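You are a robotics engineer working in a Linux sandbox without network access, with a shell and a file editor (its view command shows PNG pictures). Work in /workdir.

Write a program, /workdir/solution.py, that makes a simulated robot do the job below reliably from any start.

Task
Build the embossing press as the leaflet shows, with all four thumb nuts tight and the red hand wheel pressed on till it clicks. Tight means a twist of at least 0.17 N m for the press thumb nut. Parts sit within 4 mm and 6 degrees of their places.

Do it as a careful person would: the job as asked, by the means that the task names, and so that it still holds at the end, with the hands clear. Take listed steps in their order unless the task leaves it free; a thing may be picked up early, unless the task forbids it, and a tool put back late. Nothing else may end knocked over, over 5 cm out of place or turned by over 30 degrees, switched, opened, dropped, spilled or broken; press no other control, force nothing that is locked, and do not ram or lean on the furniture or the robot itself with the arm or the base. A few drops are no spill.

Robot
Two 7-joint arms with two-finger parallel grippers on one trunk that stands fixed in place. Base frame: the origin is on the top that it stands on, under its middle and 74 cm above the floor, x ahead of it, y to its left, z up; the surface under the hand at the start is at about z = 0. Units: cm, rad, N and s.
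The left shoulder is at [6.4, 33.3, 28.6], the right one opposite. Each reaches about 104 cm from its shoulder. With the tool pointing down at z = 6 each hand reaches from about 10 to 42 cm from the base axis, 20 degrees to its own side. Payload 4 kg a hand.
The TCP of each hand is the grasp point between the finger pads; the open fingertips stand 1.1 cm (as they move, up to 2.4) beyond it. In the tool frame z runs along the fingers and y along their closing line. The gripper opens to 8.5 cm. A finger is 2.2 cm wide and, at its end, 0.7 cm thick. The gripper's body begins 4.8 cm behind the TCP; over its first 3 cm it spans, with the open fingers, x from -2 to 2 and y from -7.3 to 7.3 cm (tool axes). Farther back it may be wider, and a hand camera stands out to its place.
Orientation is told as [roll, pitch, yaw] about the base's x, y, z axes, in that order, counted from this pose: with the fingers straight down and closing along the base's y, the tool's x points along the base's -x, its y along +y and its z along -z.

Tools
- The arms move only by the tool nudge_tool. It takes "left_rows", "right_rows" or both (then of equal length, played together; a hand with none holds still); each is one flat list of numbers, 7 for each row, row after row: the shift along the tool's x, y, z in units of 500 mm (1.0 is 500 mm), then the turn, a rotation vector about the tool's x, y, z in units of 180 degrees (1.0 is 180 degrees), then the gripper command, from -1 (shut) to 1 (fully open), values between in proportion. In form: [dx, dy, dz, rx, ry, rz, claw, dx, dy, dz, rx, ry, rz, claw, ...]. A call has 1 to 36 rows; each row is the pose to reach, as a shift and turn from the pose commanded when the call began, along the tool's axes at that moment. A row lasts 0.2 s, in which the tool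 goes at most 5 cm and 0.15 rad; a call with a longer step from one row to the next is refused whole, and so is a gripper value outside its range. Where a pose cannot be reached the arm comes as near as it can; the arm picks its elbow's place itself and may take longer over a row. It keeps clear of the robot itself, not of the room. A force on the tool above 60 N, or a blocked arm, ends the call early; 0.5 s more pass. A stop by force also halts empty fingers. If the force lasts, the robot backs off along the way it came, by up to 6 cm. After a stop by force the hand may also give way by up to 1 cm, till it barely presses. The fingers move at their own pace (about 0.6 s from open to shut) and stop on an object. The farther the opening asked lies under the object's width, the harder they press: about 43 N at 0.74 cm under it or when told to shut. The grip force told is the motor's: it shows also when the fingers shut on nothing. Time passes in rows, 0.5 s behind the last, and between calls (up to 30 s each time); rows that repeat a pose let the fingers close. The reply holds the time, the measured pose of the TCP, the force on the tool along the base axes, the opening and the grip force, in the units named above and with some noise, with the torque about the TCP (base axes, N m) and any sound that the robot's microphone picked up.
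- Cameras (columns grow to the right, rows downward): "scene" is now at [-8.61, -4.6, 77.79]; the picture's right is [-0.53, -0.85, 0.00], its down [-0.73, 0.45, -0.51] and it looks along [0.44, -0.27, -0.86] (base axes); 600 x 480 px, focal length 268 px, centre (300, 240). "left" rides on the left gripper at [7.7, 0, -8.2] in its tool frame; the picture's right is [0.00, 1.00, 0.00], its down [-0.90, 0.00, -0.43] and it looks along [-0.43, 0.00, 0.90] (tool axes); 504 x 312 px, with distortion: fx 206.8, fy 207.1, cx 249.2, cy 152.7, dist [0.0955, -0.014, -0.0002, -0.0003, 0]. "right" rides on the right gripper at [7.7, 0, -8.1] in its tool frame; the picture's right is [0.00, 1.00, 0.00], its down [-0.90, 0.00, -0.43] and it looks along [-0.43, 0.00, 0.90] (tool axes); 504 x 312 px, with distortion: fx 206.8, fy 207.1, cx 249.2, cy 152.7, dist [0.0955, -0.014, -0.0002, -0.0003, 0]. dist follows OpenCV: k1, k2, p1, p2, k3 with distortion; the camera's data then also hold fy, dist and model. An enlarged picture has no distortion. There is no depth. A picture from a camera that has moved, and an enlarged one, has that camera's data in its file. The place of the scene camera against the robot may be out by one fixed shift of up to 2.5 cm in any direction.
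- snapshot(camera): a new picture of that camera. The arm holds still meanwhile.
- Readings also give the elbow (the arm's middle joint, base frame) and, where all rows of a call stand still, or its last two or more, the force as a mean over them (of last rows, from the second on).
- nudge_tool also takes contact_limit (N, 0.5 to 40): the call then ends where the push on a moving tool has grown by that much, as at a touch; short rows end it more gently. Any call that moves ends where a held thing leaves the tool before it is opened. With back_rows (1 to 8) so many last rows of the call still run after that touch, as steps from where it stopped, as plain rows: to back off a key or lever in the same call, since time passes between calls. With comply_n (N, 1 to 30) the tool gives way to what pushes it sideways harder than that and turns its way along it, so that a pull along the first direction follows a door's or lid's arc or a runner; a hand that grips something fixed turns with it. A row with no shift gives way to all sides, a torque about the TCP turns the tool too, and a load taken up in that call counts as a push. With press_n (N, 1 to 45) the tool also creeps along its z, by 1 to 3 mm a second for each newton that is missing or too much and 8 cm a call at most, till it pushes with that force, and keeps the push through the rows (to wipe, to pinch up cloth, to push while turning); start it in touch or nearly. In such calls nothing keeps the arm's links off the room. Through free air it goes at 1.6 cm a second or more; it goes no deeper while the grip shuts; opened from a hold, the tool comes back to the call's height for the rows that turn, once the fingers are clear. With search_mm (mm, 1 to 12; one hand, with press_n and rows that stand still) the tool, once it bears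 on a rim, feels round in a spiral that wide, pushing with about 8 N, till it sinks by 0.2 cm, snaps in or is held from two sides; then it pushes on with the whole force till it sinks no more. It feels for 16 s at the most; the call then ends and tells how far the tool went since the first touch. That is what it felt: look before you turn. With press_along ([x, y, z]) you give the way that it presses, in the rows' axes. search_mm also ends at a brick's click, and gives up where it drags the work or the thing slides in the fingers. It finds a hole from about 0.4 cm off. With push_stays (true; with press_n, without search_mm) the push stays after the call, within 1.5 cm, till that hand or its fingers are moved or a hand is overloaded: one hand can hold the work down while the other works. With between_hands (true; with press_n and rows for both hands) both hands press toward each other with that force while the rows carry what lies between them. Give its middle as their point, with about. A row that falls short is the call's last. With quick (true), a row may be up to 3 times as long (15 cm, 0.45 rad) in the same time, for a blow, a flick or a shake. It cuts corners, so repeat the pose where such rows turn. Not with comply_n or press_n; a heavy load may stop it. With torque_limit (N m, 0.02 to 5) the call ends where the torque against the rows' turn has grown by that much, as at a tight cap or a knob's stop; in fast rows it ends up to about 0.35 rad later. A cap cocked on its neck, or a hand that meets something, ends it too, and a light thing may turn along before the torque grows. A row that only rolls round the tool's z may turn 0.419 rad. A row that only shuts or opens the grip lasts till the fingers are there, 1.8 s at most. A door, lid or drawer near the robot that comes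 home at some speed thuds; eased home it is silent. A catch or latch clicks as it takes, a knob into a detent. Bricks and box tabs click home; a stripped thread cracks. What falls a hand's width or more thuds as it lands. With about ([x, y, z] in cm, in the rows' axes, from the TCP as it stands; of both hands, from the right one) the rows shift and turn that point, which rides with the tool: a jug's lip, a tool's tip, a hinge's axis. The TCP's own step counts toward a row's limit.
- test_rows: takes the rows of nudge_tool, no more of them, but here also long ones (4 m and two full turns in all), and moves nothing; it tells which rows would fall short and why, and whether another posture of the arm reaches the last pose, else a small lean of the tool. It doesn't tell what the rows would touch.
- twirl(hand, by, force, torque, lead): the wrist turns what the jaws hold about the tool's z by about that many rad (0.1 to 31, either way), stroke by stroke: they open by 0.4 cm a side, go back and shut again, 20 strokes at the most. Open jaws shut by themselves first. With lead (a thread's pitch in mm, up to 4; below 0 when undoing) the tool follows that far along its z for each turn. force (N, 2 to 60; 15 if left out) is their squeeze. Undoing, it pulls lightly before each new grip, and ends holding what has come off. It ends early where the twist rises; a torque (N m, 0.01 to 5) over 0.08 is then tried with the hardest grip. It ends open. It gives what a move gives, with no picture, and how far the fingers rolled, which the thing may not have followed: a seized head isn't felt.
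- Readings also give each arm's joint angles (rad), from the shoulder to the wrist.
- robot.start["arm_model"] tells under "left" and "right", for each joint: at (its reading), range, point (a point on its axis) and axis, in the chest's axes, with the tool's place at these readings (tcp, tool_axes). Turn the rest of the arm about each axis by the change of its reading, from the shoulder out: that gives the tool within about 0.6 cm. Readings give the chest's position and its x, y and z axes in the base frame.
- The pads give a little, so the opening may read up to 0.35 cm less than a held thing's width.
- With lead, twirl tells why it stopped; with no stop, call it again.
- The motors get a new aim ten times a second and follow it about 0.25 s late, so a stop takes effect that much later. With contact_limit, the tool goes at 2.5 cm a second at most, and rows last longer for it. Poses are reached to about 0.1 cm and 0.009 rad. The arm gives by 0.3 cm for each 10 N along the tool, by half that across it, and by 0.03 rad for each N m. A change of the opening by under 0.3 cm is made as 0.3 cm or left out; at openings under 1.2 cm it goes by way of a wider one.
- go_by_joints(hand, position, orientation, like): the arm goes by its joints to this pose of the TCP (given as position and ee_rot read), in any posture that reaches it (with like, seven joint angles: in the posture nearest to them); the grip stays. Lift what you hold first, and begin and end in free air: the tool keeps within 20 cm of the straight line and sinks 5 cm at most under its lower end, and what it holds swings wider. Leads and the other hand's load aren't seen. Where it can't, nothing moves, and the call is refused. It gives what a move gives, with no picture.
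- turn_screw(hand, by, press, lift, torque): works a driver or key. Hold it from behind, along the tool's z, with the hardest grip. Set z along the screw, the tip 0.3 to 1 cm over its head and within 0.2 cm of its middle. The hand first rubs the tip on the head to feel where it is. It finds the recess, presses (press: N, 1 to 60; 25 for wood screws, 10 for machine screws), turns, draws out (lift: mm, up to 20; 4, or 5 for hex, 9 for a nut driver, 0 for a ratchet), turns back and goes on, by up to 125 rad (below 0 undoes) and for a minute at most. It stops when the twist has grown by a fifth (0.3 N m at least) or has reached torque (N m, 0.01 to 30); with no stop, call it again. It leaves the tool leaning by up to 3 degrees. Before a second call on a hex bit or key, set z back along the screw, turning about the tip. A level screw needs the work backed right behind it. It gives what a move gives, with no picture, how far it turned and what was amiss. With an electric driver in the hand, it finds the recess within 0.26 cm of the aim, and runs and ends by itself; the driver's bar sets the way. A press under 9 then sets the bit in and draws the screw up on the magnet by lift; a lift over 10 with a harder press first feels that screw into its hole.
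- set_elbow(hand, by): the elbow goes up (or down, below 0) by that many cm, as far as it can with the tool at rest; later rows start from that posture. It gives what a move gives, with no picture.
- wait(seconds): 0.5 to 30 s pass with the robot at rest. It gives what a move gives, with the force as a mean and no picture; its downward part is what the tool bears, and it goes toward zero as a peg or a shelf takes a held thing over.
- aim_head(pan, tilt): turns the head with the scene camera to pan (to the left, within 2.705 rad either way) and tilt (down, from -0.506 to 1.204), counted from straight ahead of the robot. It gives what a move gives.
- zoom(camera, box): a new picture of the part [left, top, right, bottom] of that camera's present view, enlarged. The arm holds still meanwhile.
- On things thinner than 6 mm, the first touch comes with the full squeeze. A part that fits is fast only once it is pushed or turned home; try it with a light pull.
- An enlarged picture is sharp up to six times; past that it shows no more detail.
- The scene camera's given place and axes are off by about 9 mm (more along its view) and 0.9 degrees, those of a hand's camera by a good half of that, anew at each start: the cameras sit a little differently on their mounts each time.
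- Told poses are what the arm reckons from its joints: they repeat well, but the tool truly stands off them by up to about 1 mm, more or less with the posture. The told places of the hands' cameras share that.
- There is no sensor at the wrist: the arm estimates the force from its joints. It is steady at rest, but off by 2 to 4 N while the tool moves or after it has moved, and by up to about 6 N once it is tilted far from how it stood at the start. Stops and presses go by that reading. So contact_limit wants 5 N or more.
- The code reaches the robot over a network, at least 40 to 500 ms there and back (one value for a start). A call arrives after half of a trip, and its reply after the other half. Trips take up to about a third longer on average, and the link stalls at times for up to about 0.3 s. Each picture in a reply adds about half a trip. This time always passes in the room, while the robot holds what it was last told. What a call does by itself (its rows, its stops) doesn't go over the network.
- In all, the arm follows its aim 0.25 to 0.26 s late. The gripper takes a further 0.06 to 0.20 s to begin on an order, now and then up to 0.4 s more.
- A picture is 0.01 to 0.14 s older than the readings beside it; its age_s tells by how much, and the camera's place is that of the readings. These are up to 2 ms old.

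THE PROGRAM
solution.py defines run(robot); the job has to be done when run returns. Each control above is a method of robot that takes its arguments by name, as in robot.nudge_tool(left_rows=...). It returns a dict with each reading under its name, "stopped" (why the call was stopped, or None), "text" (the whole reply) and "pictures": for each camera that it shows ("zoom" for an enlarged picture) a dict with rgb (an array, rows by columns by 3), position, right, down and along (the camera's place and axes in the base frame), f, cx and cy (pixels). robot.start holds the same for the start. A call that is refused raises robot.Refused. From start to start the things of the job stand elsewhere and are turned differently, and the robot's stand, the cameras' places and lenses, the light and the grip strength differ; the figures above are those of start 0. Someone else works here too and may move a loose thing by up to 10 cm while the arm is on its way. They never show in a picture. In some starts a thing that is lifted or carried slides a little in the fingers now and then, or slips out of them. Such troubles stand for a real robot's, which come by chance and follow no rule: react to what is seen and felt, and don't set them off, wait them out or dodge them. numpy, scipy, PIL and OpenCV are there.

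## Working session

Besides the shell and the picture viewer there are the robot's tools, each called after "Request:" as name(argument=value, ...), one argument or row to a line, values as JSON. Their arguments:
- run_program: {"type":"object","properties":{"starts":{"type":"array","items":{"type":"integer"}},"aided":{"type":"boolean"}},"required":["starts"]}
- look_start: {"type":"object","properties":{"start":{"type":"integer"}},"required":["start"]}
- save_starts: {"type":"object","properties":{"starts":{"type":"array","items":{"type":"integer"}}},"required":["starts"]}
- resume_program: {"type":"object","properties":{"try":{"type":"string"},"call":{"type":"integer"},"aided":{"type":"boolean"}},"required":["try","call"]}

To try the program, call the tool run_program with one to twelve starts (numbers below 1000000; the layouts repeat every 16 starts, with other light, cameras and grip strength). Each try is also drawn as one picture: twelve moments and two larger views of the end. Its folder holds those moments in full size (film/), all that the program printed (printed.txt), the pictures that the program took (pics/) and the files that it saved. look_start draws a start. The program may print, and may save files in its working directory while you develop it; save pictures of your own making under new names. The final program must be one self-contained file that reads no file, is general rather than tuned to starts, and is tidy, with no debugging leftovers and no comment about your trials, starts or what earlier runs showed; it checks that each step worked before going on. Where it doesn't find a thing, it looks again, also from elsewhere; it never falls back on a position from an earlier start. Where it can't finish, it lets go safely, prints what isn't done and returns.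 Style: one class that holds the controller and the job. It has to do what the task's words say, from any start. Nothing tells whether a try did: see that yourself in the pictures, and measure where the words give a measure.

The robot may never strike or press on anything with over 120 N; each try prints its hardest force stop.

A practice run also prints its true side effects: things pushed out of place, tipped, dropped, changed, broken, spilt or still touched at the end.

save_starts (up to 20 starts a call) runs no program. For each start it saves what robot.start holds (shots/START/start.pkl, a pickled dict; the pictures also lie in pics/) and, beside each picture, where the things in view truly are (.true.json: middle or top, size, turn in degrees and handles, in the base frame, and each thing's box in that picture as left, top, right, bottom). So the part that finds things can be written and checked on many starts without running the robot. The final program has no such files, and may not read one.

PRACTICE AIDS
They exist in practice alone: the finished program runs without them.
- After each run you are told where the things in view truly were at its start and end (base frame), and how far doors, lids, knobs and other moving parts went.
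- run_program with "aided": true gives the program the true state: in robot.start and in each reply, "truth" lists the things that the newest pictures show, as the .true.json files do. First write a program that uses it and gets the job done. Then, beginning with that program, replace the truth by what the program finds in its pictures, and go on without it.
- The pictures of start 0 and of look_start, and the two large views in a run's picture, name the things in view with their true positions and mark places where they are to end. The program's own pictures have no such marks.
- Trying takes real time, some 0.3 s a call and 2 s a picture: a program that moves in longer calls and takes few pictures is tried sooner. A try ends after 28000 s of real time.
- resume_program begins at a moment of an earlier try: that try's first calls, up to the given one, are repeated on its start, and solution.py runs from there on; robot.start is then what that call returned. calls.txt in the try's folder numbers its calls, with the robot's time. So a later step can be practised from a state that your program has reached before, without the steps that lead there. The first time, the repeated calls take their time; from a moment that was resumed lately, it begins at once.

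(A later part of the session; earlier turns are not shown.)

```bash
cd /workdir; cat src/a_geom.py src/c_kin.py src/e_steps.py
```

```text
"""Builds the embossing press from its kit.

One arm does the work and looks with its hand camera. It finds the parts by fitting models of their edges to enlarged
pictures, sets the base where both hands can reach it, and builds the parts in, in the leaflet's order. Each held part
is measured against the press before it goes in, and is looked at again once it is let go. The other arm only backs
the press while the hand wheel is pushed on. Units: cm, rad, N and N m.
"""
import functools
import itertools
from types import SimpleNamespace as Record

import cv2
import numpy as np
from scipy.optimize import least_squares
from scipy.spatial import ConvexHull, KDTree
from scipy.spatial.transform import Rotation

X, Y, Z = np.eye(3)


# ---------------------------------------------------------------- poses (4 x 4 matrices, cm)

def unit(v):
    return v / np.maximum(np.linalg.norm(v, axis=-1, keepdims=True), 1e-12)


def wrap(angle):
    return (angle + np.pi) % (2 * np.pi) - np.pi


def pose(place=(0, 0, 0), axes=np.eye(3)):
    T = np.eye(4)
    T[:3, :3], T[:3, 3] = axes, place
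    return T


def shift(x=0.0, y=0.0, z=0.0):
    return pose((x, y, z))


def turn(axis, angle):
    return pose(axes=cv2.Rodrigues(np.asarray(axis, float) * angle)[0])


def step(vector):
    """The pose for a shift and a rotation vector."""
    return pose(vector[:3], cv2.Rodrigues(np.array(vector[3:6], float))[0])


def vector_of(T):
    return np.r_[T[:3, 3], Rotation.from_matrix(T[:3, :3]).as_rotvec()]


def inv(T):
    return pose(-T[:3, :3].T @ T[:3, 3], T[:3, :3].T)


def apply(T, points):
    return np.asarray(points, float) @ T[:3, :3].T + T[:3, 3]


def flat(x, y, z, yaw):
    return shift(x, y, z) @ turn(Z, yaw)


def yaw_of(T):
    return np.arctan2(T[1, 0], T[0, 0])


def on_table(T, height=0.0):
    """The pose made level at z = 0; the point at that height on its z axis stays over its place."""
    return flat(*apply(T, height * Z)[:2], 0, yaw_of(T))


def angle_between(a, b):
    return np.arccos(np.clip(unit(a) @ unit(b), -1, 1))


def between(a, b, pace, turn_pace=0.13):
    """Even steps from pose a to pose b."""
    v = vector_of(inv(a) @ b)
    n = int(np.ceil(max(np.linalg.norm(v[:3]) / pace, np.linalg.norm(v[3:]) / turn_pace, 1)))
    return [a @ step(v * (k + 1) / n) for k in range(n)]


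def along(corners, pace, turn_pace=0.13):
    """Even steps through a list of poses."""
    return [T for a, b in itertools.pairwise(corners) for T in between(a, b, pace, turn_pace)]


def apart(a, b):
    """The level distance between two places."""
    return np.linalg.norm(np.asarray(a)[..., :2] - np.asarray(b)[..., :2], axis=-1)


DOWN = turn(Y, np.pi)


def heading(T):
    """The turn about z of a tool pose, told by its closing line."""
    return np.arctan2(-T[0, 1], T[1, 1])


def hanging(T):
    """The tool pose at the same place and heading, with the fingers straight down."""
    return flat(*T[:3, 3], heading(T)) @ DOWN


# ---------------------------------------------------------------- shapes: unions of convex solids

def box(x, y, z):
    """Corners of a box; each side is a range, or a half width about zero."""
    sides = [s if np.ndim(s) else (-s, s) for s in (x, y, z)]
    return np.array(list(itertools.product(*sides)), float)


def ring(radius, z, x=0.0, y=0.0, n=24):
    a = np.arange(n) * 2 * np.pi / n
    return np.c_[x + radius * np.cos(a), y + radius * np.sin(a), np.full(n, z)]


def drum(radius, z0, z1, x=0.0, y=0.0, top=None, n=24):
    return np.r_[ring(radius, z0, x, y, n), ring(top or radius, z1, x, y, n)]


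def axle(radius, x0, x1):
    return drum(radius, x0, x1)[:, [2, 0, 1]]


def slab(x, y, z0, z1, corner):
    """A plate with rounded corners."""
    return np.vstack([drum(corner, z0, z1, sx * (x - corner), sy * (y - corner), n=16)
                      for sx in (-1, 1) for sy in (-1, 1)])


def padded(points, margin):
    return (points[:, None] + margin * np.r_[np.eye(3), -np.eye(3)]).reshape(-1, 3)


def edge_samples(a, b, spacing):
    n = max(1, int(round(np.linalg.norm(b - a) / spacing)))
    return a + np.outer((np.arange(n) + 0.5) / n, b - a), np.tile((b - a) / n, (n, 1))


def depth_in(solids, points):
    """How deep points lie in the union of the solids (below zero: outside)."""
    return np.max([-(points @ s.planes[:, :3].T + s.planes[:, 3]).max(axis=-1) for s in solids], axis=0)


def make_shape(bodies, marks=(), spacing=0.25):
    """Convex bodies and outlines drawn on level faces -> solids, and points along all edges."""
    solids, rows = [], []
    for corners in bodies:
        hull = ConvexHull(corners)
        corners_used = corners[hull.vertices]
        middle = corners_used.mean(axis=0)
        solids.append(Record(corners=corners_used, planes=np.unique(hull.equations.round(6), axis=0), middle=middle,
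                             radius=np.linalg.norm(corners_used - middle, axis=1).max(),
                             low=hull.min_bound, high=hull.max_bound))
        for i, neighbours in enumerate(hull.neighbors):
            for k, j in enumerate(neighbours):
                n1, n2 = hull.equations[i, :3], hull.equations[j, :3]
                if i < j and n1 @ n2 < 0.99999:
                    p, t = edge_samples(*corners[np.delete(hull.simplices[i], k)], spacing)
                    rows.append(np.c_[p, t, np.tile(np.r_[n1, n2, n1 @ n2 > 0.85], (len(p), 1))])
    rows = np.vstack(rows)
    p, t, n1 = rows[:, :3], unit(rows[:, 3:6]), rows[:, 6:9]
    around = (np.arange(12) + 0.5) * np.pi / 6
    probes = p + 0.01 * (np.cos(around)[:, None, None] * n1 + np.sin(around)[:, None, None] * np.cross(t, n1))
    filled = (depth_in(solids, probes) > 0).sum(axis=0)
    rows = rows[(filled < 11) & ((filled != 6) | (rows[:, 12] > 0))]
    for outline in marks:
        for a, b in zip(outline, np.roll(outline, 1, axis=0)):
            p, t = edge_samples(a, b, spacing)
            rows = np.r_[rows, np.c_[p, t, np.tile(np.r_[Z, Z, 0], (len(p), 1))]]
    return Record(solids=solids, points=rows[:, :3], along=rows[:, 3:6], n1=rows[:, 6:9], n2=rows[:, 9:12],
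                  smooth=rows[:, 12] > 0, corners=np.vstack([s.corners for s in solids]))


def moved_solid(s, T):
    corners, normals = apply(T, s.corners), s.planes[:, :3] @ T[:3, :3].T
    return Record(corners=corners, planes=np.c_[normals, s.planes[:, 3] - normals @ T[:3, 3]], radius=s.radius,
                  middle=apply(T, s.middle), low=corners.min(axis=0), high=corners.max(axis=0))


def outside_of(points, places):
    """How far places lie outside the level outline of the points."""
    planes = ConvexHull(points[:, :2]).equations
    return np.maximum((places[:, :2] @ planes[:, :2].T + planes[:, 2]).max(axis=1), 0)


def joined(pieces):
    """One shape from several, each given with its pose."""
    places = {key: np.vstack([apply(T, getattr(s, key)) for s, T in pieces]) for key in ("points", "corners")}
    ways = {key: np.vstack([getattr(s, key) @ T[:3, :3].T for s, T in pieces]) for key in ("along", "n1", "n2")}
    return Record(solids=[moved_solid(solid, T) for s, T in pieces for solid in s.solids],
                  smooth=np.concatenate([s.smooth for s, T in pieces]), **places, **ways)


def hidden(shape, T, eye, points):
    """Which points the shape at pose T hides from the eye."""
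    eye, points = apply(inv(T), eye), apply(inv(T), points)
    length = np.linalg.norm(points - eye, axis=1)
    rays = (points - eye) / length[:, None]
    out = np.zeros(len(points), bool)
    for s in shape.solids:
        near = np.flatnonzero(~out & (np.linalg.norm(np.cross(rays, s.middle - eye), axis=1) < s.radius))
        slope = rays[near] @ s.planes[:, :3].T
        t = -(s.planes[:, :3] @ eye + s.planes[:, 3] + 0.012) / np.where(np.abs(slope) < 1e-9, 1e-9, slope)
        enter = np.where(slope < -1e-9, t, 0).max(axis=1)
        leave = np.where(slope >= -1e-9, t, np.inf).min(axis=1)
        out[near] = (enter > 0) & (enter < np.minimum(leave, length[near]))
    return out


# ---------------------------------------------------------------- arm kinematics

HAND_POINTS = np.array([[0, 0, 0, 1], [0, 0, -10, 1], [0, 0, -20, 1], [0, 0, -30, 1], [9, 0, -12, 1]])


def arm_from(model, chest):
    """The joint screws of one arm in the base frame, and the places of the robot's own uprights."""
    axes = unit(np.array(model["axis"], float) @ chest[:3, :3].T)
    tool_axes = Rotation.from_matrix(np.array(model["tool_axes"], float).T).as_matrix()
    points = apply(chest, model["point"])
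    return Record(at=np.array(model["at"]), limits=np.array(model["range"]), axes=axes, points=points,
                  cross=np.array([np.cross(np.eye(3), a) for a in axes]), tool=chest @ pose(model["tcp"], tool_axes),
                  foot=points[0] * (1, 1, 0), posts=points[0] * np.array([[1, 1, 0], [1, -1, 0], [0, 0, 0]]))


def forward(arm, q):
    """Tool poses, joint points and joint axes for rows of joint angles."""
    T = np.tile(np.eye(4), (len(q), 1, 1))
    points, axes = np.empty((2, len(q), 7, 3))
    for j, K in enumerate(arm.cross):
        points[:, j] = T[:, :3, :3] @ arm.points[j] + T[:, :3, 3]
        axes[:, j] = T[:, :3, :3] @ arm.axes[j]
        a = (q[:, j] - arm.at[j])[:, None, None]
        joint = np.tile(np.eye(4), (len(q), 1, 1))
        joint[:, :3, :3] += np.sin(a) * K + (1 - np.cos(a)) * (K @ K)
        joint[:, :3, 3] = arm.points[j] - joint[:, :3, :3] @ arm.points[j]
        T = T @ joint
    return T @ arm.tool, points, axes


def solve_joints(arm, goals, q, rounds):
    """Brings rows of joint angles to their goals with the third joint kept; also tells which arrived."""
    q = q.copy()
    for _ in range(rounds):
        T, points, axes = forward(arm, q)
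        error = np.c_[(goals[:, :3, 3] - T[:, :3, 3]) / 30,
                      Rotation.from_matrix(goals[:, :3, :3] @ T[:, :3, :3].transpose(0, 2, 1)).as_rotvec()]
        size = np.linalg.norm(error, axis=1)
        if size.max() < 1e-3:
            break
        J = np.concatenate([np.cross(axes, T[:, None, :3, 3] - points) / 30, axes], axis=2)
        J[:, 2] = 0
        damping = (1e-4 + 0.05 * size ** 2)[:, None, None] * np.eye(6)
        q += (J @ np.linalg.solve(J.transpose(0, 2, 1) @ J + damping, error[..., None]))[..., 0].clip(-0.5, 0.5)
    return wrap(q), size < 3e-3


def postures(arm, paths):
    """For each path of tool poses: the cost of the best elbow-up posture along it, and its first joint angles."""
    paths = np.asarray(paths)
    swivels = np.array([0.0, -0.35, 0.35, -0.8, 0.8])
    goals = np.repeat(paths, len(swivels), axis=0)
    q = np.zeros((len(goals), 7)) + [0, 0.4, 0, 1.6, 0, 1.15, 0]
    q[:, 2] = np.tile(swivels, len(paths))
    wrist = goals[:, 0, :3, 3] - 31 * goals[:, 0, :3, 2] - arm.foot
    T, points, axes = forward(arm, q)
    now = points[:, 5] - arm.foot
    q[:, 0] = wrap(np.arctan2(wrist[:, 1], wrist[:, 0]) - np.arctan2(now[:, 1], now[:, 0])) * np.sign(arm.axes[0, 2])
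    T, points, axes = forward(arm, q)
    q[:, 6] = np.arctan2((np.cross(T[:, :3, 0], goals[:, 0, :3, 0]) * axes[:, 6]).sum(axis=1),
                         (T[:, :3, 0] * goals[:, 0, :3, 0]).sum(axis=1))
    cost = 0.3 * np.abs(q[:, 2])
    worst = np.full(len(q), np.inf)
    for k in range(paths.shape[1]):
        before = q
        q, arrived = solve_joints(arm, goals[:, k], q, 14)
        if k == 0:
            first = q
        else:
            arrived &= np.abs(q - before).max(axis=1) < 2.0
        room = np.minimum(q - arm.limits[:, 0], arm.limits[:, 1] - q)
        room[:, 3] = np.minimum(2.5 * (arm.limits[3, 1] - q[:, 3]), 0.7 * (q[:, 3] - 0.2))
        room[:, 5] = np.minimum(2 * room[:, 5], q[:, 5] + 0.4)
        worst = np.minimum(worst, np.where(arrived, room.min(axis=1), -1))
    cost = np.where(worst > 0.1, cost + 3 * np.maximum(0.7 - worst, 0) ** 2 / 0.36, np.inf).reshape(len(paths), -1)
    best = cost.argmin(axis=1)
    near = apart((HAND_POINTS @ paths.swapaxes(2, 3))[..., None, :], arm.posts).min(axis=(1, 2, 3))
    cost = cost.min(axis=1) + np.where(near > 10.5, 0.5 * np.maximum(14 - near, 0), np.inf)
    return cost, first.reshape(len(paths), -1, 7)[np.arange(len(paths)), best]


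def leeway(arm, q, poses):
    """How far the joints keep from their limits while the tool goes through close-lying poses."""
    q, least = np.array([q]), np.inf
    for T in poses:
        reached, arrived = solve_joints(arm, T[None], q, 8)
        q = q + wrap(reached - q)
        room = np.minimum(q - arm.limits[:, 0], arm.limits[:, 1] - q)[0, [1, 3, 5, 6]].min()
        least = min(least, room if arrived[0] else -1)
    return least


def routes(start, goal, n=25):
    """Straight ways between two tool poses: turning either way round, directly or by way of pointing straight down."""
    shares = np.linspace(0, 1, n)
    leans = [vector_of(inv(hanging(T)) @ T)[3:] for T in (start, goal)]
    swing = wrap(heading(goal) - heading(start))
    for part, angle in itertools.product((1.0, 0.3), (swing, swing - 2 * np.pi * np.sign(swing))):
        yield np.array([flat(*start[:3, 3] + s * (goal - start)[:3, 3], heading(start) + s * angle) @ DOWN
                        @ turn(leans[0] * ramp(s, part, 0) + leans[1] * ramp(s, 1 - part, 1), 1) for s in shares])


# ---------------------------------------------------------------- how each part is held and where it goes

QUARTER = np.pi / 2
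STEEPEST = np.cos(np.radians(68))
ALL_ROUND = np.arange(12) * np.pi / 6


def grip(width, level, tips, yaws, places=((0, 0),), tilts=(0.0,), play=1.2):
    """Tool poses in the part's frame. The pads close across width at the height level, the fingertips reach down
    to tips, and the jaws come with play to spare."""
    poses = []
    for place, yaw, tilt in itertools.product(places, yaws, tilts):
        axes = (turn(Z, yaw) @ turn(Y, tilt) @ DOWN)[:3, :3]
        bite = (level - tips - 1.1 * abs(np.sin(tilt))) / np.cos(tilt)
        poses.append(pose((*place, level) + axes[:, 2] * (bite - tip_length(width)), axes))
    return Record(width=width, opening=min(OPEN, width + play), poses=poses)


ALONG_X, ALONG_Y, LEANS = (-QUARTER, QUARTER), (0, np.pi), (0, -0.2, 0.2, -0.36, 0.36)
GRIPS = {
    "wall ends": grip(6.6, 3.5, 2.0, ALONG_X, [(0, -4.9), (0, 4.9)], (*LEANS, -0.6, 0.6), play=2),
    "wall faces": grip(0.94, 3.2, 1.7, ALONG_Y, [(0, -4.81), (0, 4.81)], (0, -0.12, 0.12), play=1.6),
    "frame": grip(7.2, 7.7, 6.6, ALONG_Y, tilts=LEANS),
    "steel roller": grip(3.0, 0, -0.9, ALONG_Y, tilts=LEANS[:3]),
    "bed": grip(5.6, 0.5, 0.1, ALONG_X, [(0, 6.9)], LEANS[:3], play=0.9),
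    "die": grip(4.8, 0.25, -0.05, ALONG_X, [(0, -0.35), (0, 0.35)], LEANS[:3], play=0.9),
    "drive roller": grip(3.0, 0, -0.9, ALONG_Y, tilts=LEANS[:3]),
    "block": grip(2.1, 1.7, 1.15, ALONG_X, tilts=LEANS[:3]),
    "top plate": grip(0.98, 2.1, 1.05, ALONG_X, tilts=(*LEANS, -0.6, 0.6), play=1.6),
    "nut": grip(2.35, 0.9, 0.35, ALL_ROUND),
    "wheel": grip(5.2, 1.25, 0.12, ALL_ROUND, tilts=(np.pi / 4,)),
}


# Other ways to hold a part that has fallen or lies hemmed in: the closing axis, the width, where the pads can sit.
ROLLER_PINCHES = [(Y, 3.0, grid((-2.2, 0, 2.2), [0], [0])), (X, 6.46, [(0, 0, 1.85)]),
                  (Y, 1.2, grid((-4.7, 4.7), [0], [0.6]))]
PINCHES = {
    "frame": [(X, 1.37, grid([0], (-2.6, 2.6), (1, 4.4, 7.8))), (Y, 7.2, grid([0], [0], (1.2, 4.4, 7.6)))],
    "steel roller": ROLLER_PINCHES,
    "bed": [(X, 5.6, grid([0], (-6.5, -3, 0, 3, 6.5), [0.5])), (Y, 0.76, [(0, -7.12, 1.08)]),
            (Z, 1.0, grid([0], (-2, 4), [0.5]))],
    "die": [(axis, width, [(0, 0, 0.2)]) for axis, width in ((X, 4.8), (Y, 3.2), (Z, 0.44))],
    "drive roller": ROLLER_PINCHES,
    "block": [(X, 2.1, [(0, 0, 1.3)]), (Y, 2.2, grid((-0.85, 0, 0.85), [0], [1.6])), (Z, 2.2, [(0, 0, 1.1)])],
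    "top plate": [(Y, 7.4, grid((-3, 0, 3), [0], [0.4])), (X, 0.98, [(0, 0, 2.3)]), (Y, 4.64, [(0, 0, 2.3)]),
                  (Z, 0.8, grid((-3.5, 3.5), (-2, 2), [0.4]))],
    "nut": [(axis, width, [(0, 0, 0.9)]) for axis, width in ((X, 2.3), (Y, 2.3))] + [(Z, 1.4, [(0, 0, 0.7)])],
    "wheel": [(axis, width, [(0, 0, 1.25)]) for axis, width in ((X, 5.1), (Y, 5.1), (Z, 2.2))],
}


def spare_grips(name, T, bite):
    """Grips that reach up to bite past the pads' places on a part lying anyhow at T, each with the pose (on the
    origin) into which it can turn the part."""
    shape = KINDS[name].shape

    def grounded(P):
        return shift(*-centre_of(name, P)[:2], -apply(P, shape.corners)[:, 2].min()) @ P

    for line, width, centres in PINCHES[name]:
        axis, opening = T[:3, :3] @ line, min(OPEN, width + 1.0)
        fallen = np.arctan2(np.cross(T[:3, 2], Z) @ axis, T[2, 2]) * (line is not Z)
        down, sag = unit(axis[2] * axis - Z), (width / 2 + 1.3) * abs(axis[2])
        for angle in {0.0, np.clip(fallen, -1.7, 1.7) * (abs(fallen) > 0.3)}:
            turned = grounded(turn(axis, angle) @ T)
            downs, poses = np.array([down, turn(axis, -angle)[:3, :3] @ down]), []
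            for centre, tilt, side in itertools.product(centres, np.linspace(-1, 1, 9), SIDES):
                fingers = turn(axis, tilt - angle / 2)[:3, :3] @ down
                axes = np.c_[np.cross(side * axis, fingers), side * axis, fingers]
                depths = [min(apply(P, centre)[2] - sag - 0.1, bite) for P in (grounded(T), turned)]
                if (downs @ fingers).min() * down[2] < -STEEPEST and min(depths) > -0.1:
                    tip = np.linalg.lstsq(downs, depths - 1.1 * np.abs(downs @ axes[:, 0]), rcond=0.05)[0]
                    poses.append(inv(T) @ pose(apply(T, centre) + tip - fingers * tip_length(width), axes))
            poses = [G for G in poses if clearance(hand_shape(opening), G, shape, np.eye(4)) > 0]
            if poses:
                yield Record(width=width, opening=opening, poses=poses), turned


def likeness(a, b):
    """How much two grips at tool poses a and b are bound to meet the same trouble."""
    gap = apart(a[:3, 3], b[:3, 3])
    return (gap < 4 and abs(a[:3, 1] @ b[:3, 1]) > 0.9) * (3 + 2 * (gap < 1.2) + 2 * (np.abs(a - b).max() < 0.15))


def seat(name, T, entry=0.0, home=0.25):
    """A part's place in the press. It goes in along its own -z, first meets the press entry cm before the end,
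    and is in once it is within home."""
    return Record(name=name, pose=T, entry=entry, home=home)


POCKET = shift(0, -5.05, 0.6)
SEATS = [*(seat("frame", shift(s * 4.1, 0, 1.4), 11.2) for s in SIDES),
         seat("steel roller", shift(z=3.3), 7.5),
         seat("bed", shift(z=4.8), 0.5),
         seat("die", shift(z=4.8) @ POCKET, 0.4, home=0.32),
         seat("drive roller", shift(z=7.3), 3.5),
         *(seat("block", shift(s * 4.1, 0, 7.85), 2.35) for s in SIDES),
         seat("top plate", shift(z=10.2), 2.4, home=0.12),
         *(seat("nut", shift(*RODS[k], 10.95), 1.65, home=1.0) for k in (0, 3, 1, 2)),
         seat("wheel", shift(5.7, 0, 7.3) @ turn(Y, QUARTER), 1.75, home=0.45)]
FIRM = ("base", "frame", "top plate")
NEEDED = {name: max(1, sum(s.name == name for s in SEATS)) for name in KINDS}


def new_thing(name, T, score):
    """A part on the table. lost: it has to be looked for; seat: where it is built in; home: where it first lay;
    origin: where it was taken; tried: the tool poses from which it has been approached."""
    return Record(name=name, pose=T, score=score, lost=False, seat=None, home=T, origin=T, in_hand=None, tried=[])


def twins(name, T):
    """The poses in which a part looks the same as at T."""
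    repeats = KINDS[name].repeats or 12
    return [T @ turn(Z, 2 * np.pi * k / repeats) for k in range(repeats)]


def half_turns(name, T):
    """The poses of a part turned over, or end for end, in its place; they are easily mistaken for T."""
    heights = KINDS[name].shape.corners[:, 2]
    middle = shift(z=(heights.min() + heights.max()) / 2)
    return [T @ middle @ turn(axis, np.pi) @ inv(middle) for axis in (X, Y, Z)]


def misfit(name, T, place):
    """How a part at T stands off a place: sideways, along the place's z, and by what angle."""
    roll, D = KINDS[name].roll, inv(place) @ T
    angles = [np.linalg.norm(vector_of(P)[3:]) if roll is None else angle_between(P[:3, roll], np.eye(3)[roll])
              for P in twins(name, D)]
    return np.hypot(*D[:2, 3]), D[2, 3], min(angles)


def centre_of(name, T):
    return apply(T, KINDS[name].core.mean(axis=0))


def middle_of(thing):
    return centre_of(thing.name, thing.pose)


def corners_of(thing):
    return apply(thing.pose, KINDS[thing.name].shape.corners)


@functools.cache
def outline_of(name):
    return make_shape([padded(KINDS[name].shape.corners, 0.2)], spacing=5)


def covers(a, b):
    """Whether the middle of thing b lies within the outline of thing a."""
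    corners, p = KINDS[a.name].shape.corners, apply(inv(a.pose), middle_of(b))
    return np.all((p > corners.min(axis=0) - (1, 1, 9)) & (p < corners.max(axis=0) + (1, 1, 9)))


def settled(name, T):
    """A fitted pose, set exactly on the table, the tray's floor or the part's holder where it lies that close."""
    part = KINDS[name]
    if part.roll == 0:
        T = pose(T[:3, 3], np.c_[T[:3, 0], unit(np.cross(Z, T[:3, 0])), unit(Z - T[2, 0] * T[:3, 0])])
    elif part.roll == 2:
        T = T @ turn(Z, np.arctan2(T[2, 1], T[2, 0]))
    levels = np.array([0.0, 0.6, part.rest - part.lies[0][2, 3]])
    gaps = levels - apply(T, part.shape.corners)[:, 2].min()
    gap = gaps[np.abs(gaps).argmin()]
    return shift(z=gap * (abs(gap) < 0.3)) @ T
```

```bash
cd /workdir; cat src/b_parts.py; cat dev/ed.py; ls dev | tr '\n' ' '
```

```text
# ---------------------------------------------------------------- the kit
# The press frame has its origin under the middle of the base, the label toward -y and the wheel toward +x.

SIDES = (-1, 1)
RODS = [(sx * 4.1, sy * 2.6) for sy in SIDES for sx in SIDES]
ROD_TOP = 12.6
PRESS_HEIGHT = 13.2
LABEL = np.array([[-3.53, -5.6, 1.4], [3.53, -5.6, 1.4], [3.53, -6.74, 1.4], [-3.53, -6.74, 1.4]])


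def span(side, near, far):
    return sorted((side * near, side * far))


def base_shape():
    ear = [(3.29, 4.75), (2.85, 4.75), (2.85, 5.05), (3.05, 5.25), (3.29, 5.25)]
    bodies = [box(7.17, 6.97, (0, 1.3))] + [box(3.29, span(s, 4.34, 5.28), (1.4, 4.75)) for s in SIDES]
    for x, y in RODS:
        bodies += [drum(0.275, 1.4, 10.6, x, y, n=12), drum(0.3, 10.6, 12.25, x, y, n=12),
                   drum(0.3, 12.25, ROD_TOP, x, y, top=0.2, n=12),
                   np.array([[np.sign(x) * u, np.sign(y) * v, z] for u, z in ear for v in (4.34, 5.28)])]
    return make_shape(bodies, [LABEL])


def frame_shape():
    post = [(0.625, 0), (3.58, 0), (3.58, 8.78), (0.82, 8.78), (0.625, 8.6)]
    posts = [np.array([[x, s * y, z] for x in (-0.685, 0.685) for y, z in post]) for s in SIDES]
    return make_shape(posts + [box(0.685, 0.625, (0, 1.3))], [ring(0.325, 8.78, 0, s * 2.6, 12) for s in SIDES])


def roller_shape(*extra):
    return make_shape([axle(1.5, -3.23, 3.23), axle(0.6, -5.12, -3.23), axle(0.6, 3.23, 5.12), *extra])


def bed_shape():
    ends = [[(7.5, 0.6), (7.5, 1), (-3.3, 1), (-3.42, 0.88), (-3.42, 0.6)],
            [(-7.5, 0.6), (-7.5, 1), (-6.8, 1), (-6.68, 0.88), (-6.68, 0.6)]]
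    return make_shape([box(2.8, 7.5, (0, 0.6))] + [box(span(s, 2.45, 2.8), (-6.68, -3.42), (0.6, 0.72)) for s in SIDES]
                      + [np.array([[x, y, z] for x in (-2.8, 2.8) for y, z in end]) for end in ends])


def block_shape():
    cheeks = [box(span(s, 0.74, 1.0), 1.09, (1.04, 2.2)) for s in SIDES]
    return make_shape([box(0.74, 0.58, (0.1, 2.2)), box(0.65, 0.5, (0, 0.1)), *cheeks], spacing=0.12)


def nut_shape():
    return make_shape([drum(1.125, 0.47, 1.4, top=1.145, n=32), drum(0.7, 0, 0.47)], [ring(0.308, 1.4)], spacing=0.12)


def kind(shape, colour, core, rest=0.6, repeats=2, roll=None, sure=0.85, lies=()):
    """core: points inside the coloured part; rest: height of the origin in the tray;
    repeats: how often it looks the same in one turn about z (0: round); roll: an axis it is round about;
    sure: the score of a clear sighting; lies: the turns (axis, degrees) by which it can have fallen over."""
    turns = [np.eye(4)] + [turn(axis, np.radians(degrees)) for axis, degrees in lies]
    return Record(shape=shape, colour=colour, core=np.array(core, float), rest=rest, repeats=repeats, roll=roll,
                  sure=sure, lies=[shift(z=-apply(T, shape.corners)[:, 2].min()) @ T for T in turns])


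def grid(x, y, z):
    return list(itertools.product(x, y, z))


KINDS = {
    "base": kind(base_shape(), "dark", grid((-6.2, 6.2), (-6, -3, 0, 3, 6), [1.3]) + grid((-2, 2), (-2, 2), [1.3]),
                 rest=0.0, repeats=1),
    "frame": kind(frame_shape(), "teal", grid([0], (-3.2, -1.4, 1.4, 3.2), (1, 4, 7)),
                  lies=[(Y, 90), (X, 90), (X, 180)]),
    "steel roller": kind(roller_shape(), "light", grid((-2.5, 0, 2.5), (-0.5, 0.5), [0]), rest=2.4, roll=0, sure=0.75),
    "bed": kind(bed_shape(), "light", grid((-2, 0, 2), (-6, -2, 2, 6), [0.5]), rest=1.4, repeats=1,
                lies=[(Y, 180), (X, 90), (X, -90)]),
    "die": kind(make_shape([box(2.4, 1.6, (0, 0.4))], spacing=0.15), "brass",
                grid((-2, -0.7, 0.7, 2), (-1.3, 0, 1.3), [0.3]), rest=1.4, sure=0.95, lies=[(X, 90), (Y, 90)]),
    "drive roller": kind(roller_shape(axle(0.45, 5.12, 7.32)), "black", grid((-2.5, 0, 2.5), (-0.8, 0, 0.8), [0]),
                         rest=2.4, repeats=1, roll=0, sure=0.72),
    "block": kind(block_shape(), "orange", grid((-0.5, 0.5), (-0.3, 0.3), (0.8, 1.9)),
                  lies=[(X, 90), (Y, 90), (X, 180), (X, 66), (Y, 74)]),
    "top plate": kind(make_shape([slab(5.2, 3.7, 0, 0.8, 0.6), box(0.48, 2.32, (0.8, 2.95))],
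                                 [ring(0.33, 0.8, x, y, 12) for x, y in RODS]),
                      "teal", grid((-4.4, -2.6, 2.6, 4.4), (-1.6, 0, 1.6), [0.7]) + grid((-2, 2), (-3.2, 3.2), [0.7]),
                      lies=[(Y, 155.5), (X, 122.7), (X, 90), (Y, 90)]),
    "nut": kind(nut_shape(), "brass", ring(0.75, 1.2, n=8), repeats=0, roll=2, sure=0.75,
                lies=[(X, 90), (X, 180), (X, 41)]),
    "wheel": kind(make_shape([drum(2.5, 0.7, 1.8, n=42), drum(1.14, 1.8, 2.2, n=32), drum(0.9, 0, 0.7)], spacing=0.2),
                  "red", ring(1.9, 1.6, n=12), repeats=0, roll=2, sure=0.55,
                  lies=[(X, 23.6), (X, 90), (X, 163.6), (X, 180)]),
}
STAR = ring(0.56, 0.44, n=12) * np.tile([[1, 1, 1], [0.55, 0.55, 1]], (6, 1))
STARS = make_shape([box(2.4, 1.6, (0, 0.4))], [STAR + p for p in grid((-1.37, 0, 1.37), (-0.68, 0.68), [0])], 0.1)


# ---------------------------------------------------------------- the hand, in its tool frame

OPEN = 8.5


def tip_length(width):
    """How far the fingertips stand beyond the TCP; they swing forward as they shut."""
    return np.sqrt(5.71 ** 2 - (width / 2 - 0.49) ** 2) - 3.25


@functools.cache
def hand_shape(width):
    y, tip = width / 2, tip_length(width)
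    elbow = -8.6 + 0.3 * (OPEN - width)
    bodies = [np.r_[box(1.5, 2.1, (-5.0, -4.8)), box(1.5, 4.1, (-10, -7.5))], drum(3.8, -17, -10, n=12),
              drum(4.7, -34, -17, n=12), box((-5.6, -3), 2.0, (-12, -8.2)), box((6.3, 9.8), 1.4, (-11.6, -8.3)),
              box((3.5, 7), 0.6, (-12.6, -10.2)), box((3, 8.3), 4.6, (-17.2, -13.4))]
    for s in SIDES:
        bodies += [box(1.1, span(s, y, y + 0.7), (tip - 3.75, tip)),
                   box(1.1, span(s, y + 0.7, y + 1.35), (tip - 3.75, tip - 0.6)),
                   np.r_[box(1.5, span(s, y + 0.1, y + 1.5), (tip - 5, tip - 3.75)),
                         box(1.5, span(s, y + 2, y + 3.2), (tip - 5.4, tip - 4.5))],
                   np.r_[box(1.8, span(s, y + 0.15, y + 1.35), (tip - 5.4, tip - 5.2)),
                         box(1.95, span(s, 0.6, 1.95), (-8.2, -7.4))],
                   np.r_[box(1.4, span(s, y + 2, y + 3.2), (tip - 5.4, tip - 5.2)),
                         box(1.5, span(s, 5.6, 7.0), (elbow - 0.6, elbow + 0.4))]]
    return make_shape(bodies, spacing=0.5)


def clearance(a, A, b, B):
    """Roughly the least gap between shape a at pose A and shape b at pose B."""
    least = 5.0
    for one, other, T in ((a, b, inv(B) @ A), (b, a, inv(A) @ B)):
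        points = apply(T, np.r_[one.points, one.corners])
        for s in other.solids:
            near = points[((points > s.low - least) & (points < s.high + least)).all(axis=1)]
            if len(near):
                least = min(least, max(0.0, -depth_in([s], near).max()))
            if least == 0:
                return least
    return least
def sub(f, a, b, count=1):
    s = open(f).read(); assert a in s, (f, a); open(f, 'w').write(s.replace(a, b, count))
def cut(f, start, end, new):
    s = open(f).read(); i = s.index(start); j = s.index(end, i); open(f, 'w').write(s[:i] + new + s[j:])
A, B, C, D, E, F, H = ['/workdir/' + p for p in ('src/a_geom.py', 'src/b_parts.py', 'src/c_kin.py', 'src/d_vision.py', 'src/e_steps.py', 'src/f_job.py', 'dev/harness.py')]
c1.py check.py close.pkl ctl0.py data.py e1.py e2.py e3.py e4.py e5.py ed.py g1.py harness.py k1.py leaf.png leaf.py lib0.py logs.py m.png m1.py m2.png m2.py m3.py m4.py mont.py p1.py p10.py p11.py p12.py p13.py p14.py p15.py p16.py p2.py p3.py p4.py p5.py p6.py p7.py p8.py p9.py q1.py q10.py q11.py q12.py q13.py q14.py q15.py q16.py q17.py q2.py q20.py q21.py q22.py q23.py q24.py q3.py q4.py q5.py q6.py q7.py q8.py q9.py r1.py r2.py refine.py seen.py t038.txt t1.py t2.py t3.py taps.py unused.py v0.py v1.py x1.py x2.py x3.py x4.py x5.py 
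```

```bash
cd /workdir/runs; for s in 110 118 115 121; do echo "=== $s"; grep -n -B6 -A6 "Setback" 043_start$s/log.txt | cut -c1-170 | head -90; done
```

```text
=== 110
14-  50  118.8   plan base 0.94 cost inf hindrance inf
15-  50  118.8   plan base 0.94 cost inf hindrance inf
16-  50  118.8   plan base 0.94 cost inf hindrance inf
17-  54  135.7   recheck base trust [1.01] score 0.93 [-0.05 0.06 0. ]
18-  60  149.1 take base 6.60 (6.6) lean 34.21 radial 20.31
19-  61  153.7 # nudge_tool | row 20: the held thing left the tool
20:  61  153.7 PRINT Setback: the base slipped out of the fingers.
21-  63  157.9 find base [ 35.16 -27.14  0.25 166.02  0.67]
22-  69  166.3   examine base [ 35.16 -27.14  0.25 166.02  0.67] -> [ 33.99 -30.15  0.03 131.27  0. ] trust 0.89 ev 1449
23-  69  166.3 found base [ 33.99 -30.15  0.  131.27  0. ]
24-  69  166.3 === 2 set up the base cpu 43
25-  73  183.0   recheck base trust [0.99] score 0.95 [0.01 0.03 0. ]
26-  79  195.6 take base 1.00 (0.94) lean 6.88 radial 32.22
--
56- 186  445.9   track press trust 1.22 sup [0.88] [-0.05 -0.05 -0.03 -0.  -0.  0. ]
57- 190  450.9   track bed trust 0.90 sup [0.81 0.81] [ 0.02 -0.01 -0.  -0.  0.01 0. ]
58- 190  450.9   track press trust 0.93 sup [0.74 0.74 0.78] [ 0.05 0.  -0.01 -0.  -0.  -0. ]
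59- 195  472.1 # nudge_tool | the right : [1.24, 0.16, -0.21]
60- 195  472.1 lower bed True 1 0.33 0.11
61- 198  475.0   track bed trust 1.03 sup [0.48 0.7 0.88] [ 0.73 0.31 0.33 -0.01 0.05 -0.03]
62: 198  475.0 PRINT Setback: the bed was not seen in its seat.
63- 199  477.3 === 6 fit the bed cpu 54
64- 199  477.3 find bed [ 35.64 -28.07  4.8 -80.98  0. ]
65- 205  487.4   examine bed [ 35.64 -28.07  4.8 -80.98  0. ] -> [ 36.29 -27.79  5.06 -82.5  3.08] trust 1.00 ev 1054
66- 205  487.4 found bed [ 36.29 -27.79  5.06 -82.5  3.08]
67- 208  510.7   recheck bed trust [0.88 0.24 0.56 0.26] score 0.88 [ 0.01 0.05 -0. ]
68- 214  521.7 take bed 5.59 (5.6) lean 3.26 radial 37.78
--
123- 341  748.3   track press trust 1.23 sup [0.89] [0.01 0.04 0.  0.  0.  0. ]
124- 346  763.2 # nudge_tool | the right : [-0.02, -0.02, -0.4] / row 12: SANK
125- 346  763.2 lower top plate True 1 0.40 -0.03
126- 349  765.6   track top plate trust 1.04 sup [0.88] [-0.02 0.06 -0.05 -0.  0.  0. ]
127- 349  765.6 === 13 fit the nut cpu 79
128- 353  778.7   recheck nut trust [0.95] score 0.95 [ 0.11 -0.08 0. ]
129: 361  791.4 PRINT Setback: the jaws missed the nut.
130- 362  793.4 === 13 fit the nut cpu 80
131- 362  793.4 find nut [29.07 3.87 0.6  0.  0. ]
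132- 368  806.7   examine nut [29.07 3.87 0.6  0.  0. ] -> [24.27 0.55 0.57 7.89 8.3 ] trust 1.00 ev 342
133- 368  806.7 found nut [ 24.27  0.55  0.7 162.24  8.3 ]
134- 372  825.3   recheck nut trust [0.83] score 0.83 [-0.04 0.08 0. ]
135- 378  835.3 take nut 2.36 (2.35) lean 8.28 radial 38.21
=== 118
65- 209  458.5   spare 0.83 cost 4.00
66- 209  458.5   spare 64.77 cost 3.34
67- 209  458.5   spare 64.77 cost 3.34
68- 209  458.5   spare 0.83 cost 4.00
69- 209  458.5   spare 64.77 cost 3.34
70- 212  474.6   recheck die trust [0.61] score 0.60 [0. 0. 0.]
71: 212  474.6 PRINT Setback: the die is not where it was.
72- 213  476.7 === 7 fit the die cpu 76
73- 213  476.7 find die [ 5.7 -73.91  0.43  0.28 64.77]
74- 220  487.9   examine die [ 5.7 -73.91  0.43  0.28 64.77] -> [ 5.92 -73.65  0.34  0.23 104.52] trust 0.68 ev 119
75- 230  508.9   examine die [ 5.98 -73.04  2.   7.21 90. ] -> [ 6.7 -73.93  0.05 113.4 111.56] trust 0.70 ev 103
76- 243  541.4   examine die [ 38.19 -11.91  2.8  16.13 90. ] -> [ 38.21 -11.42  1.35 95.73  0. ] trust 1.00 ev 437
77- 243  541.4 found die [ 38.21 -11.42  1.4  95.73  0. ]
=== 115
10-  48  110.6   recheck base trust [0.98] score 0.94 [ 0.06 -0.22 -0.01]
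11-  67  154.9   calibration 6 [ 0.32 0.61 0.14 -0.22 0.05 -0.77] 0.0004
12-  67  154.9 === 3 fit the frame cpu 20
13-  70  160.4   recheck frame trust [0.97 0.35] score 0.91 [0.01 0.02 0. ]
14-  76  170.6 take frame 7.19 (7.2) lean 0.00 radial 37.33
15-  78  178.1 # nudge_tool | row 27: the held thing left the tool
16:  78  178.1 PRINT Setback: the frame slipped out of the fingers.
17-  80  180.4 === 3 fit the frame cpu 21
18-  80  180.4 find frame [ 36.5 -37.5  14.07 73.54  0. ]
19-  86  187.9   examine frame [ 36.5 -37.5  14.07 73.54  0. ] -> [ 36.52 -37.45 10.48 73.78  1.39] trust 1.04 ev 779
20-  86  187.9 found frame [ 36.52 -37.45 10.48 73.78  1.39]
21-  89  207.2   recheck frame trust [1.01 0.42] score 0.99 [-0.03 0.01 -0. ]
22-  95  217.4 take frame 7.19 (7.2) lean 1.78 radial 30.85
--
49- 161  350.8 lower steel roller True 0 -0.01
50- 164  353.1   track steel roller trust 1.03 sup [0.86 0.86] [-0.06 0.03 -0.03 -0.  0.  0. ]
51- 164  353.1 === 6 fit the bed cpu 43
52- 168  372.3   recheck bed trust [1.  0.28 0.57 0.25] score 1.00 [ 0.01 -0.05 -0. ]
53- 174  382.9 take bed 5.61 (5.6) lean 11.41 radial 22.84
54- 176  385.9 # nudge_tool | row 5: the held thing left the tool
55: 176  385.9 PRINT Setback: the bed slipped out of the fingers.
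56- 178  389.0 === 6 fit the bed cpu 44
57- 178  389.0 find bed [ 33.56 -24.93  7.77 77.99  0.43]
58- 184  403.2   examine bed [ 33.56 -24.93  7.77 77.99  0.43] -> [ 32.47 -22.38  1.47 90.68  0. ] trust 1.06 ev 1094
59- 184  403.2 found bed [ 32.47 -22.38  1.4  90.68  0. ]
60- 184  403.2   plan bed 5.60 cost 6.48 hindrance 5
61- 184  403.2   plan bed 5.60 cost 6.48 hindrance 5
--
137- 371  948.1 # twirl | fingers rolled: 8.255 / strokes: 5 / stopped: the twist at the wrist rose to the torque asked for
138- 373  949.5   track nut trust 0.98 sup [0.74 0.72 0.74] [-0.09 -0.06 0.2  0.  0.  0. ]
139- 373  949.5 === 14 fit the nut cpu 73
140- 377  968.1   recheck nut trust [0.96] score 0.96 [-0.13 -0.06 0. ]
141- 383  977.4 take nut 2.40 (2.35) lean 0.16 radial 33.86
142- 385  980.7 # nudge_tool | row 7: the held thing left the tool
143: 385  980.7 PRINT Setback: the nut slipped out of the fingers.
144- 387  984.0 === 14 fit the nut cpu 74
145- 387  984.0 find nut [ 30.37 -16.72  3.84 -17.93  0.37]
146- 393  990.9   examine nut [ 30.37 -16.72  3.84 -17.93  0.37] -> [ 29.52 -13.82  2.72  0.01  3.85] trust 1.01 ev 354
147- 393  990.9 found nut [ 29.52 -13.82  2.72 -123.84  3.85]
148- 396 1004.8   recheck nut trust [0.91] score 0.91 [-0.01 -0.02 -0. ]
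149- 402 1014.3 take nut 2.35 (2.35) lean 3.64 radial 30.60
--
170- 464 1452.6 # twirl | fingers rolled: 7.645 / strokes: 5 / stopped: the twist at the wrist rose to the torque asked for
171- 466 1453.8   track nut trust 0.99 sup [0.74 0.74 0.76] [-0.05 -0.07 0.11 0.  -0.  0. ]
172- 466 1453.8 === 16 fit the nut cpu 87
173- 470 1471.0   recheck nut trust [0.92] score 0.92 [0.03 0.02 0. ]
174- 475 1479.3 take nut 2.24 (2.35) lean 0.42 radial 27.45
175- 477 1482.7 # nudge_tool | row 5: the held thing left the tool
176: 477 1482.7 PRINT Setback: the nut slipped out of the fingers.
177- 479 1485.2 === 16 fit the nut cpu 88
178- 479 1485.2 find nut [16.85 -7.71 13.49 -0.  0.11]
179- 485 1499.0   examine nut [16.85 -7.71 13.49 -0.  0.11] -> [ 15.07 -11.11  0.39 -0.11  0. ] trust 1.14 ev 329
180- 485 1499.0 found nut [ 15.07 -11.11  0.6 -121.49  0. ]
181- 485 1499.0 set aside nut [ 15.07 -11.11  0.6 -121.49  0. ]
182- 488 1510.6   spare 0.00 cost 0.00
183- 488 1510.6   spare 0.00 cost 0.00
184- 488 1510.6   spare 0.00 cost 0.00
185- 488 1510.6   spare 0.00 cost 0.00
186- 491 1525.0   recheck nut trust [0.92] score 0.92 [-0.13 0.03 -0. ]
187: 494 1532.2 PRINT Setback: the fingers met something on the way to the nut.
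188- 495 1534.2 === 16 fit the nut cpu 102
189- 495 1534.2 find nut [ 15.17 -11.01  0.6 -121.49  0. ]
190- 501 1544.8   examine nut [ 15.17 -11.01  0.6 -121.49  0. ] -> [ 15.17 -11.07  0.56 -121.32  0. ] trust 1.02 ev 377
191- 501 1544.8 found nut [ 15.17 -11.07  0.6 -129.22  0. ]
192- 501 1544.8 set aside nut [ 15.17 -11.07  0.6 -129.22  0. ]
193- 504 1556.5   spare 0.00 cost 0.00
=== 121
108- 307  631.5   track press trust 1.15 sup [0.83 0.83] [-0.04 -0.  0.01 0.  0.  -0. ]
109- 312  650.7 # nudge_tool | the right : [0.06, -0.02, -0.42] / row 12: SANK
110- 312  650.7 lower top plate True 1 0.35 -0.06
111- 315  653.0   track top plate trust 1.01 sup [0.86 0.86] [ 0.04 -0.07 -0.01 -0.  0.  0. ]
112- 315  653.0 === 13 fit the nut cpu 58
113- 319  666.6   recheck nut trust [0.88] score 0.88 [-0.01 -0.06 0. ]
114: 322  674.2 PRINT Setback: the fingers met something on the way to the nut.
115- 323  676.0 === 13 fit the nut cpu 60
116- 323  676.0 find nut [28.  -5.18 0.6  0.  0. ]
117- 329  683.2   examine nut [28.  -5.18 0.6  0.  0. ] -> [25.55 -6.81 0.63 -0.33 0. ] trust 1.07 ev 428
118- 329  683.2 found nut [ 25.55 -6.81  0.6 151.01  0. ]
119- 333  708.3   recheck nut trust [0.82] score 0.74 [ 0.1 -0.06 0. ]
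120- 339  718.1 take nut 2.40 (2.35) lean 0.18 radial 32.72
```

```bash
cd /workdir/runs; sed -n 48,82p 043_start118/log.txt | cut -c1-170; echo; sed -n 186,230p 043_start115/log.txt | cut -c1-170
```

```text
 168  377.0   track press trust 1.22 sup [0.89] [ 0.02 -0.01 0.01 0.  -0.  -0.01]
 172  380.8   track steel roller trust 0.98 sup [0.85 0.85] [ 0.01 -0.  -0.  0.  0.  0. ]
 172  380.8   track press trust 1.18 sup [0.87 0.87] [-0.01 0.02 -0.  0.  -0.  -0. ]
 177  396.4 lower steel roller True 0 -0.00
 180  398.5   track steel roller trust 1.02 sup [0.81 0.82] [ 0.01 -0.05 0.04 0.01 -0.  0. ]
 180  398.5 === 6 fit the bed cpu 66
 184  417.7   recheck bed trust [1.03 0.33 0.61 0.31] score 1.03 [ 0.06 -0.03 0. ]
 190  428.5 take bed 5.61 (5.6) lean 11.41 radial 24.69
 194  441.7   track bed trust 1.09 sup [0.94] [-0.02 -0.03 0.01 0.  0.  -0. ]
 194  441.7   track press trust 1.20 sup [0.87 0.87] [-0.01 -0.04 -0.02 -0.  -0.  0. ]
 198  446.4   track bed trust 0.97 sup [0.92] [-0.01 -0.01 0.  0.  -0.  -0. ]
 198  446.4   track press trust 1.24 sup [0.93] [-0.05 -0.03 -0.01 0.  -0.  0. ]
 202  451.8 lower bed True 0 -0.02
 205  454.0   track bed trust 0.95 sup [0.76 0.84] [-0.16 0.  0.11 -0.  -0.  0. ]
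 205  454.0 === 7 fit the die cpu 68
 205  454.0 set aside die [ 5.7 -73.91  0.43  0.28 64.77]
 209  458.5   spare 64.77 cost 3.34
 209  458.5   spare 0.83 cost 4.00
 209  458.5   spare 64.77 cost 3.34
 209  458.5   spare 64.77 cost 3.34
 209  458.5   spare 0.83 cost 4.00
 209  458.5   spare 64.77 cost 3.34
 212  474.6   recheck die trust [0.61] score 0.60 [0. 0. 0.]
 212  474.6 PRINT Setback: the die is not where it was.
 213  476.7 === 7 fit the die cpu 76
 213  476.7 find die [ 5.7 -73.91  0.43  0.28 64.77]
 220  487.9   examine die [ 5.7 -73.91  0.43  0.28 64.77] -> [ 5.92 -73.65  0.34  0.23 104.52] trust 0.68 ev 119
 230  508.9   examine die [ 5.98 -73.04  2.   7.21 90. ] -> [ 6.7 -73.93  0.05 113.4 111.56] trust 0.70 ev 103
 243  541.4   examine die [ 38.19 -11.91  2.8  16.13 90. ] -> [ 38.21 -11.42  1.35 95.73  0. ] trust 1.00 ev 437
 243  541.4 found die [ 38.21 -11.42  1.4  95.73  0. ]
 246  558.5   recheck die trust [0.98 0.51] score 0.98 [-0.04 -0.02 0. ]
 252  568.6 take die 4.81 (4.8) lean 0.21 radial 38.44
 255  576.2   track die trust 0.95 sup [0.9] [ 0.14 -0.02 0.01 -0.  -0.  0. ]
 255  576.2   track press trust 1.06 sup [0.85 0.85] [ 0.03 0.04 -0.01 -0.  -0.  0. ]
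 255  576.2   track bed trust 1.00 sup [0.85 0.85] [-0.01 -0.3  0.  0.  -0.  -0. ]

 491 1525.0   recheck nut trust [0.92] score 0.92 [-0.13 0.03 -0. ]
 494 1532.2 PRINT Setback: the fingers met something on the way to the nut.
 495 1534.2 === 16 fit the nut cpu 102
 495 1534.2 find nut [ 15.17 -11.01  0.6 -121.49  0. ]
 501 1544.8   examine nut [ 15.17 -11.01  0.6 -121.49  0. ] -> [ 15.17 -11.07  0.56 -121.32  0. ] trust 1.02 ev 377
 501 1544.8 found nut [ 15.17 -11.07  0.6 -129.22  0. ]
 501 1544.8 set aside nut [ 15.17 -11.07  0.6 -129.22  0. ]
 504 1556.5   spare 0.00 cost 0.00
 504 1556.5   spare 0.00 cost 0.00
 504 1556.5   plan nut 2.30 cost 8.53 hindrance 8
 504 1556.5   plan nut 2.30 cost 8.38 hindrance 8
 504 1556.5   spare 0.00 cost 0.00
 504 1556.5   spare 0.00 cost 0.00
 504 1556.5   plan nut 2.30 cost 8.52 hindrance 8
 504 1556.5   plan nut 2.30 cost 8.38 hindrance 8
 507 1571.0   recheck nut trust [0.81] score 0.81 [-0.04 -0.13 -0. ]
 513 1580.7 take nut 2.31 (2.3) lean 42.92 radial 23.41
 513 1580.7 put down [ 16.73 -7.76  0.6 -90.   0. ]
 519 1594.4 find nut [ 16.72 -7.72  0.71 -90.16  0.1 ]
 526 1608.8   examine nut [ 16.72 -7.72  0.71 -90.16  0.1 ] -> [16.76 -7.84 0.57 -0.15 0. ] trust 1.05 ev 393
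 526 1608.8 found nut [ 16.76 -7.84  0.6 179.13  0. ]
 529 1635.2   recheck nut trust [0.89] score 0.87 [0.03 0.03 0. ]
 535 1644.7 take nut 2.35 (2.35) lean 0.31 radial 27.40
 537 1648.6 carry by joints
 540 1653.8   track nut trust 1.18 sup [0.89] [-0.01 0.01 -0.  0.  -0.  -0. ]
 540 1653.8   track press trust 1.13 sup [0.81 0.81] [-0.04 0.03 -0.01 0.  -0.  0. ]
 544 1659.9 lower nut True 0 0.61
 547 1662.2   track nut trust 0.78 sup [0.3 0.58 0.7 ] [-0.03 -0.05 0.43 0.  -0.  0. ]
 551 1665.5   track press trust 1.15 sup [0.84 0.84] [ 0. -0. -0. 0. -0. -0.]
 557 1735.8 # twirl | fingers rolled: 17.977 / strokes: 6
 559 1808.3 # twirl | fingers rolled: 16.406 / strokes: 6
 561 1844.1 # twirl | fingers rolled: 3.368 / strokes: 4 / stopped: the twist at the wrist rose to the torque asked for
 563 1845.2   track nut trust 0.95 sup [0.71 0.71 0.76] [ 0.01 -0.11 0.07 0.  -0.  0. ]
 563 1845.2 === 17 fit the wheel cpu 126
 567 1862.9   recheck wheel trust [0.98] score 0.98 [-0.07 -0.01 0. ]
 573 1873.0 take wheel 5.19 (5.2) lean 44.98 radial 29.92
 575 1876.7 carry by joints
 576 1876.7 REFUSED go_by_joints it found no way there; nothing moved [-1.11 0.55 0.  1.77 -0.5  1.47 -0.52] [ 32.13 -52.34 21. ]
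 576 1876.7 carry by joints
 577 1880.8 carry by joints
 578 1889.2 carry by joints
 581 1898.2   track wheel trust 1.15 sup [0.63 0.63 0.69] [ 0.02 0.02 -0.01 0.  0.  0. ]
 581 1898.2   track press trust 1.06 sup [0.83 0.83] [-0.13 0.  0.  -0.  -0.  0. ]
 585 1906.1 lower wheel True 0 -0.01
 588 1908.2   track wheel trust 0.95 sup [0.52 0.52 0.56] [-0.03 -0.07 0.03 -0.  0.  -0. ]
```

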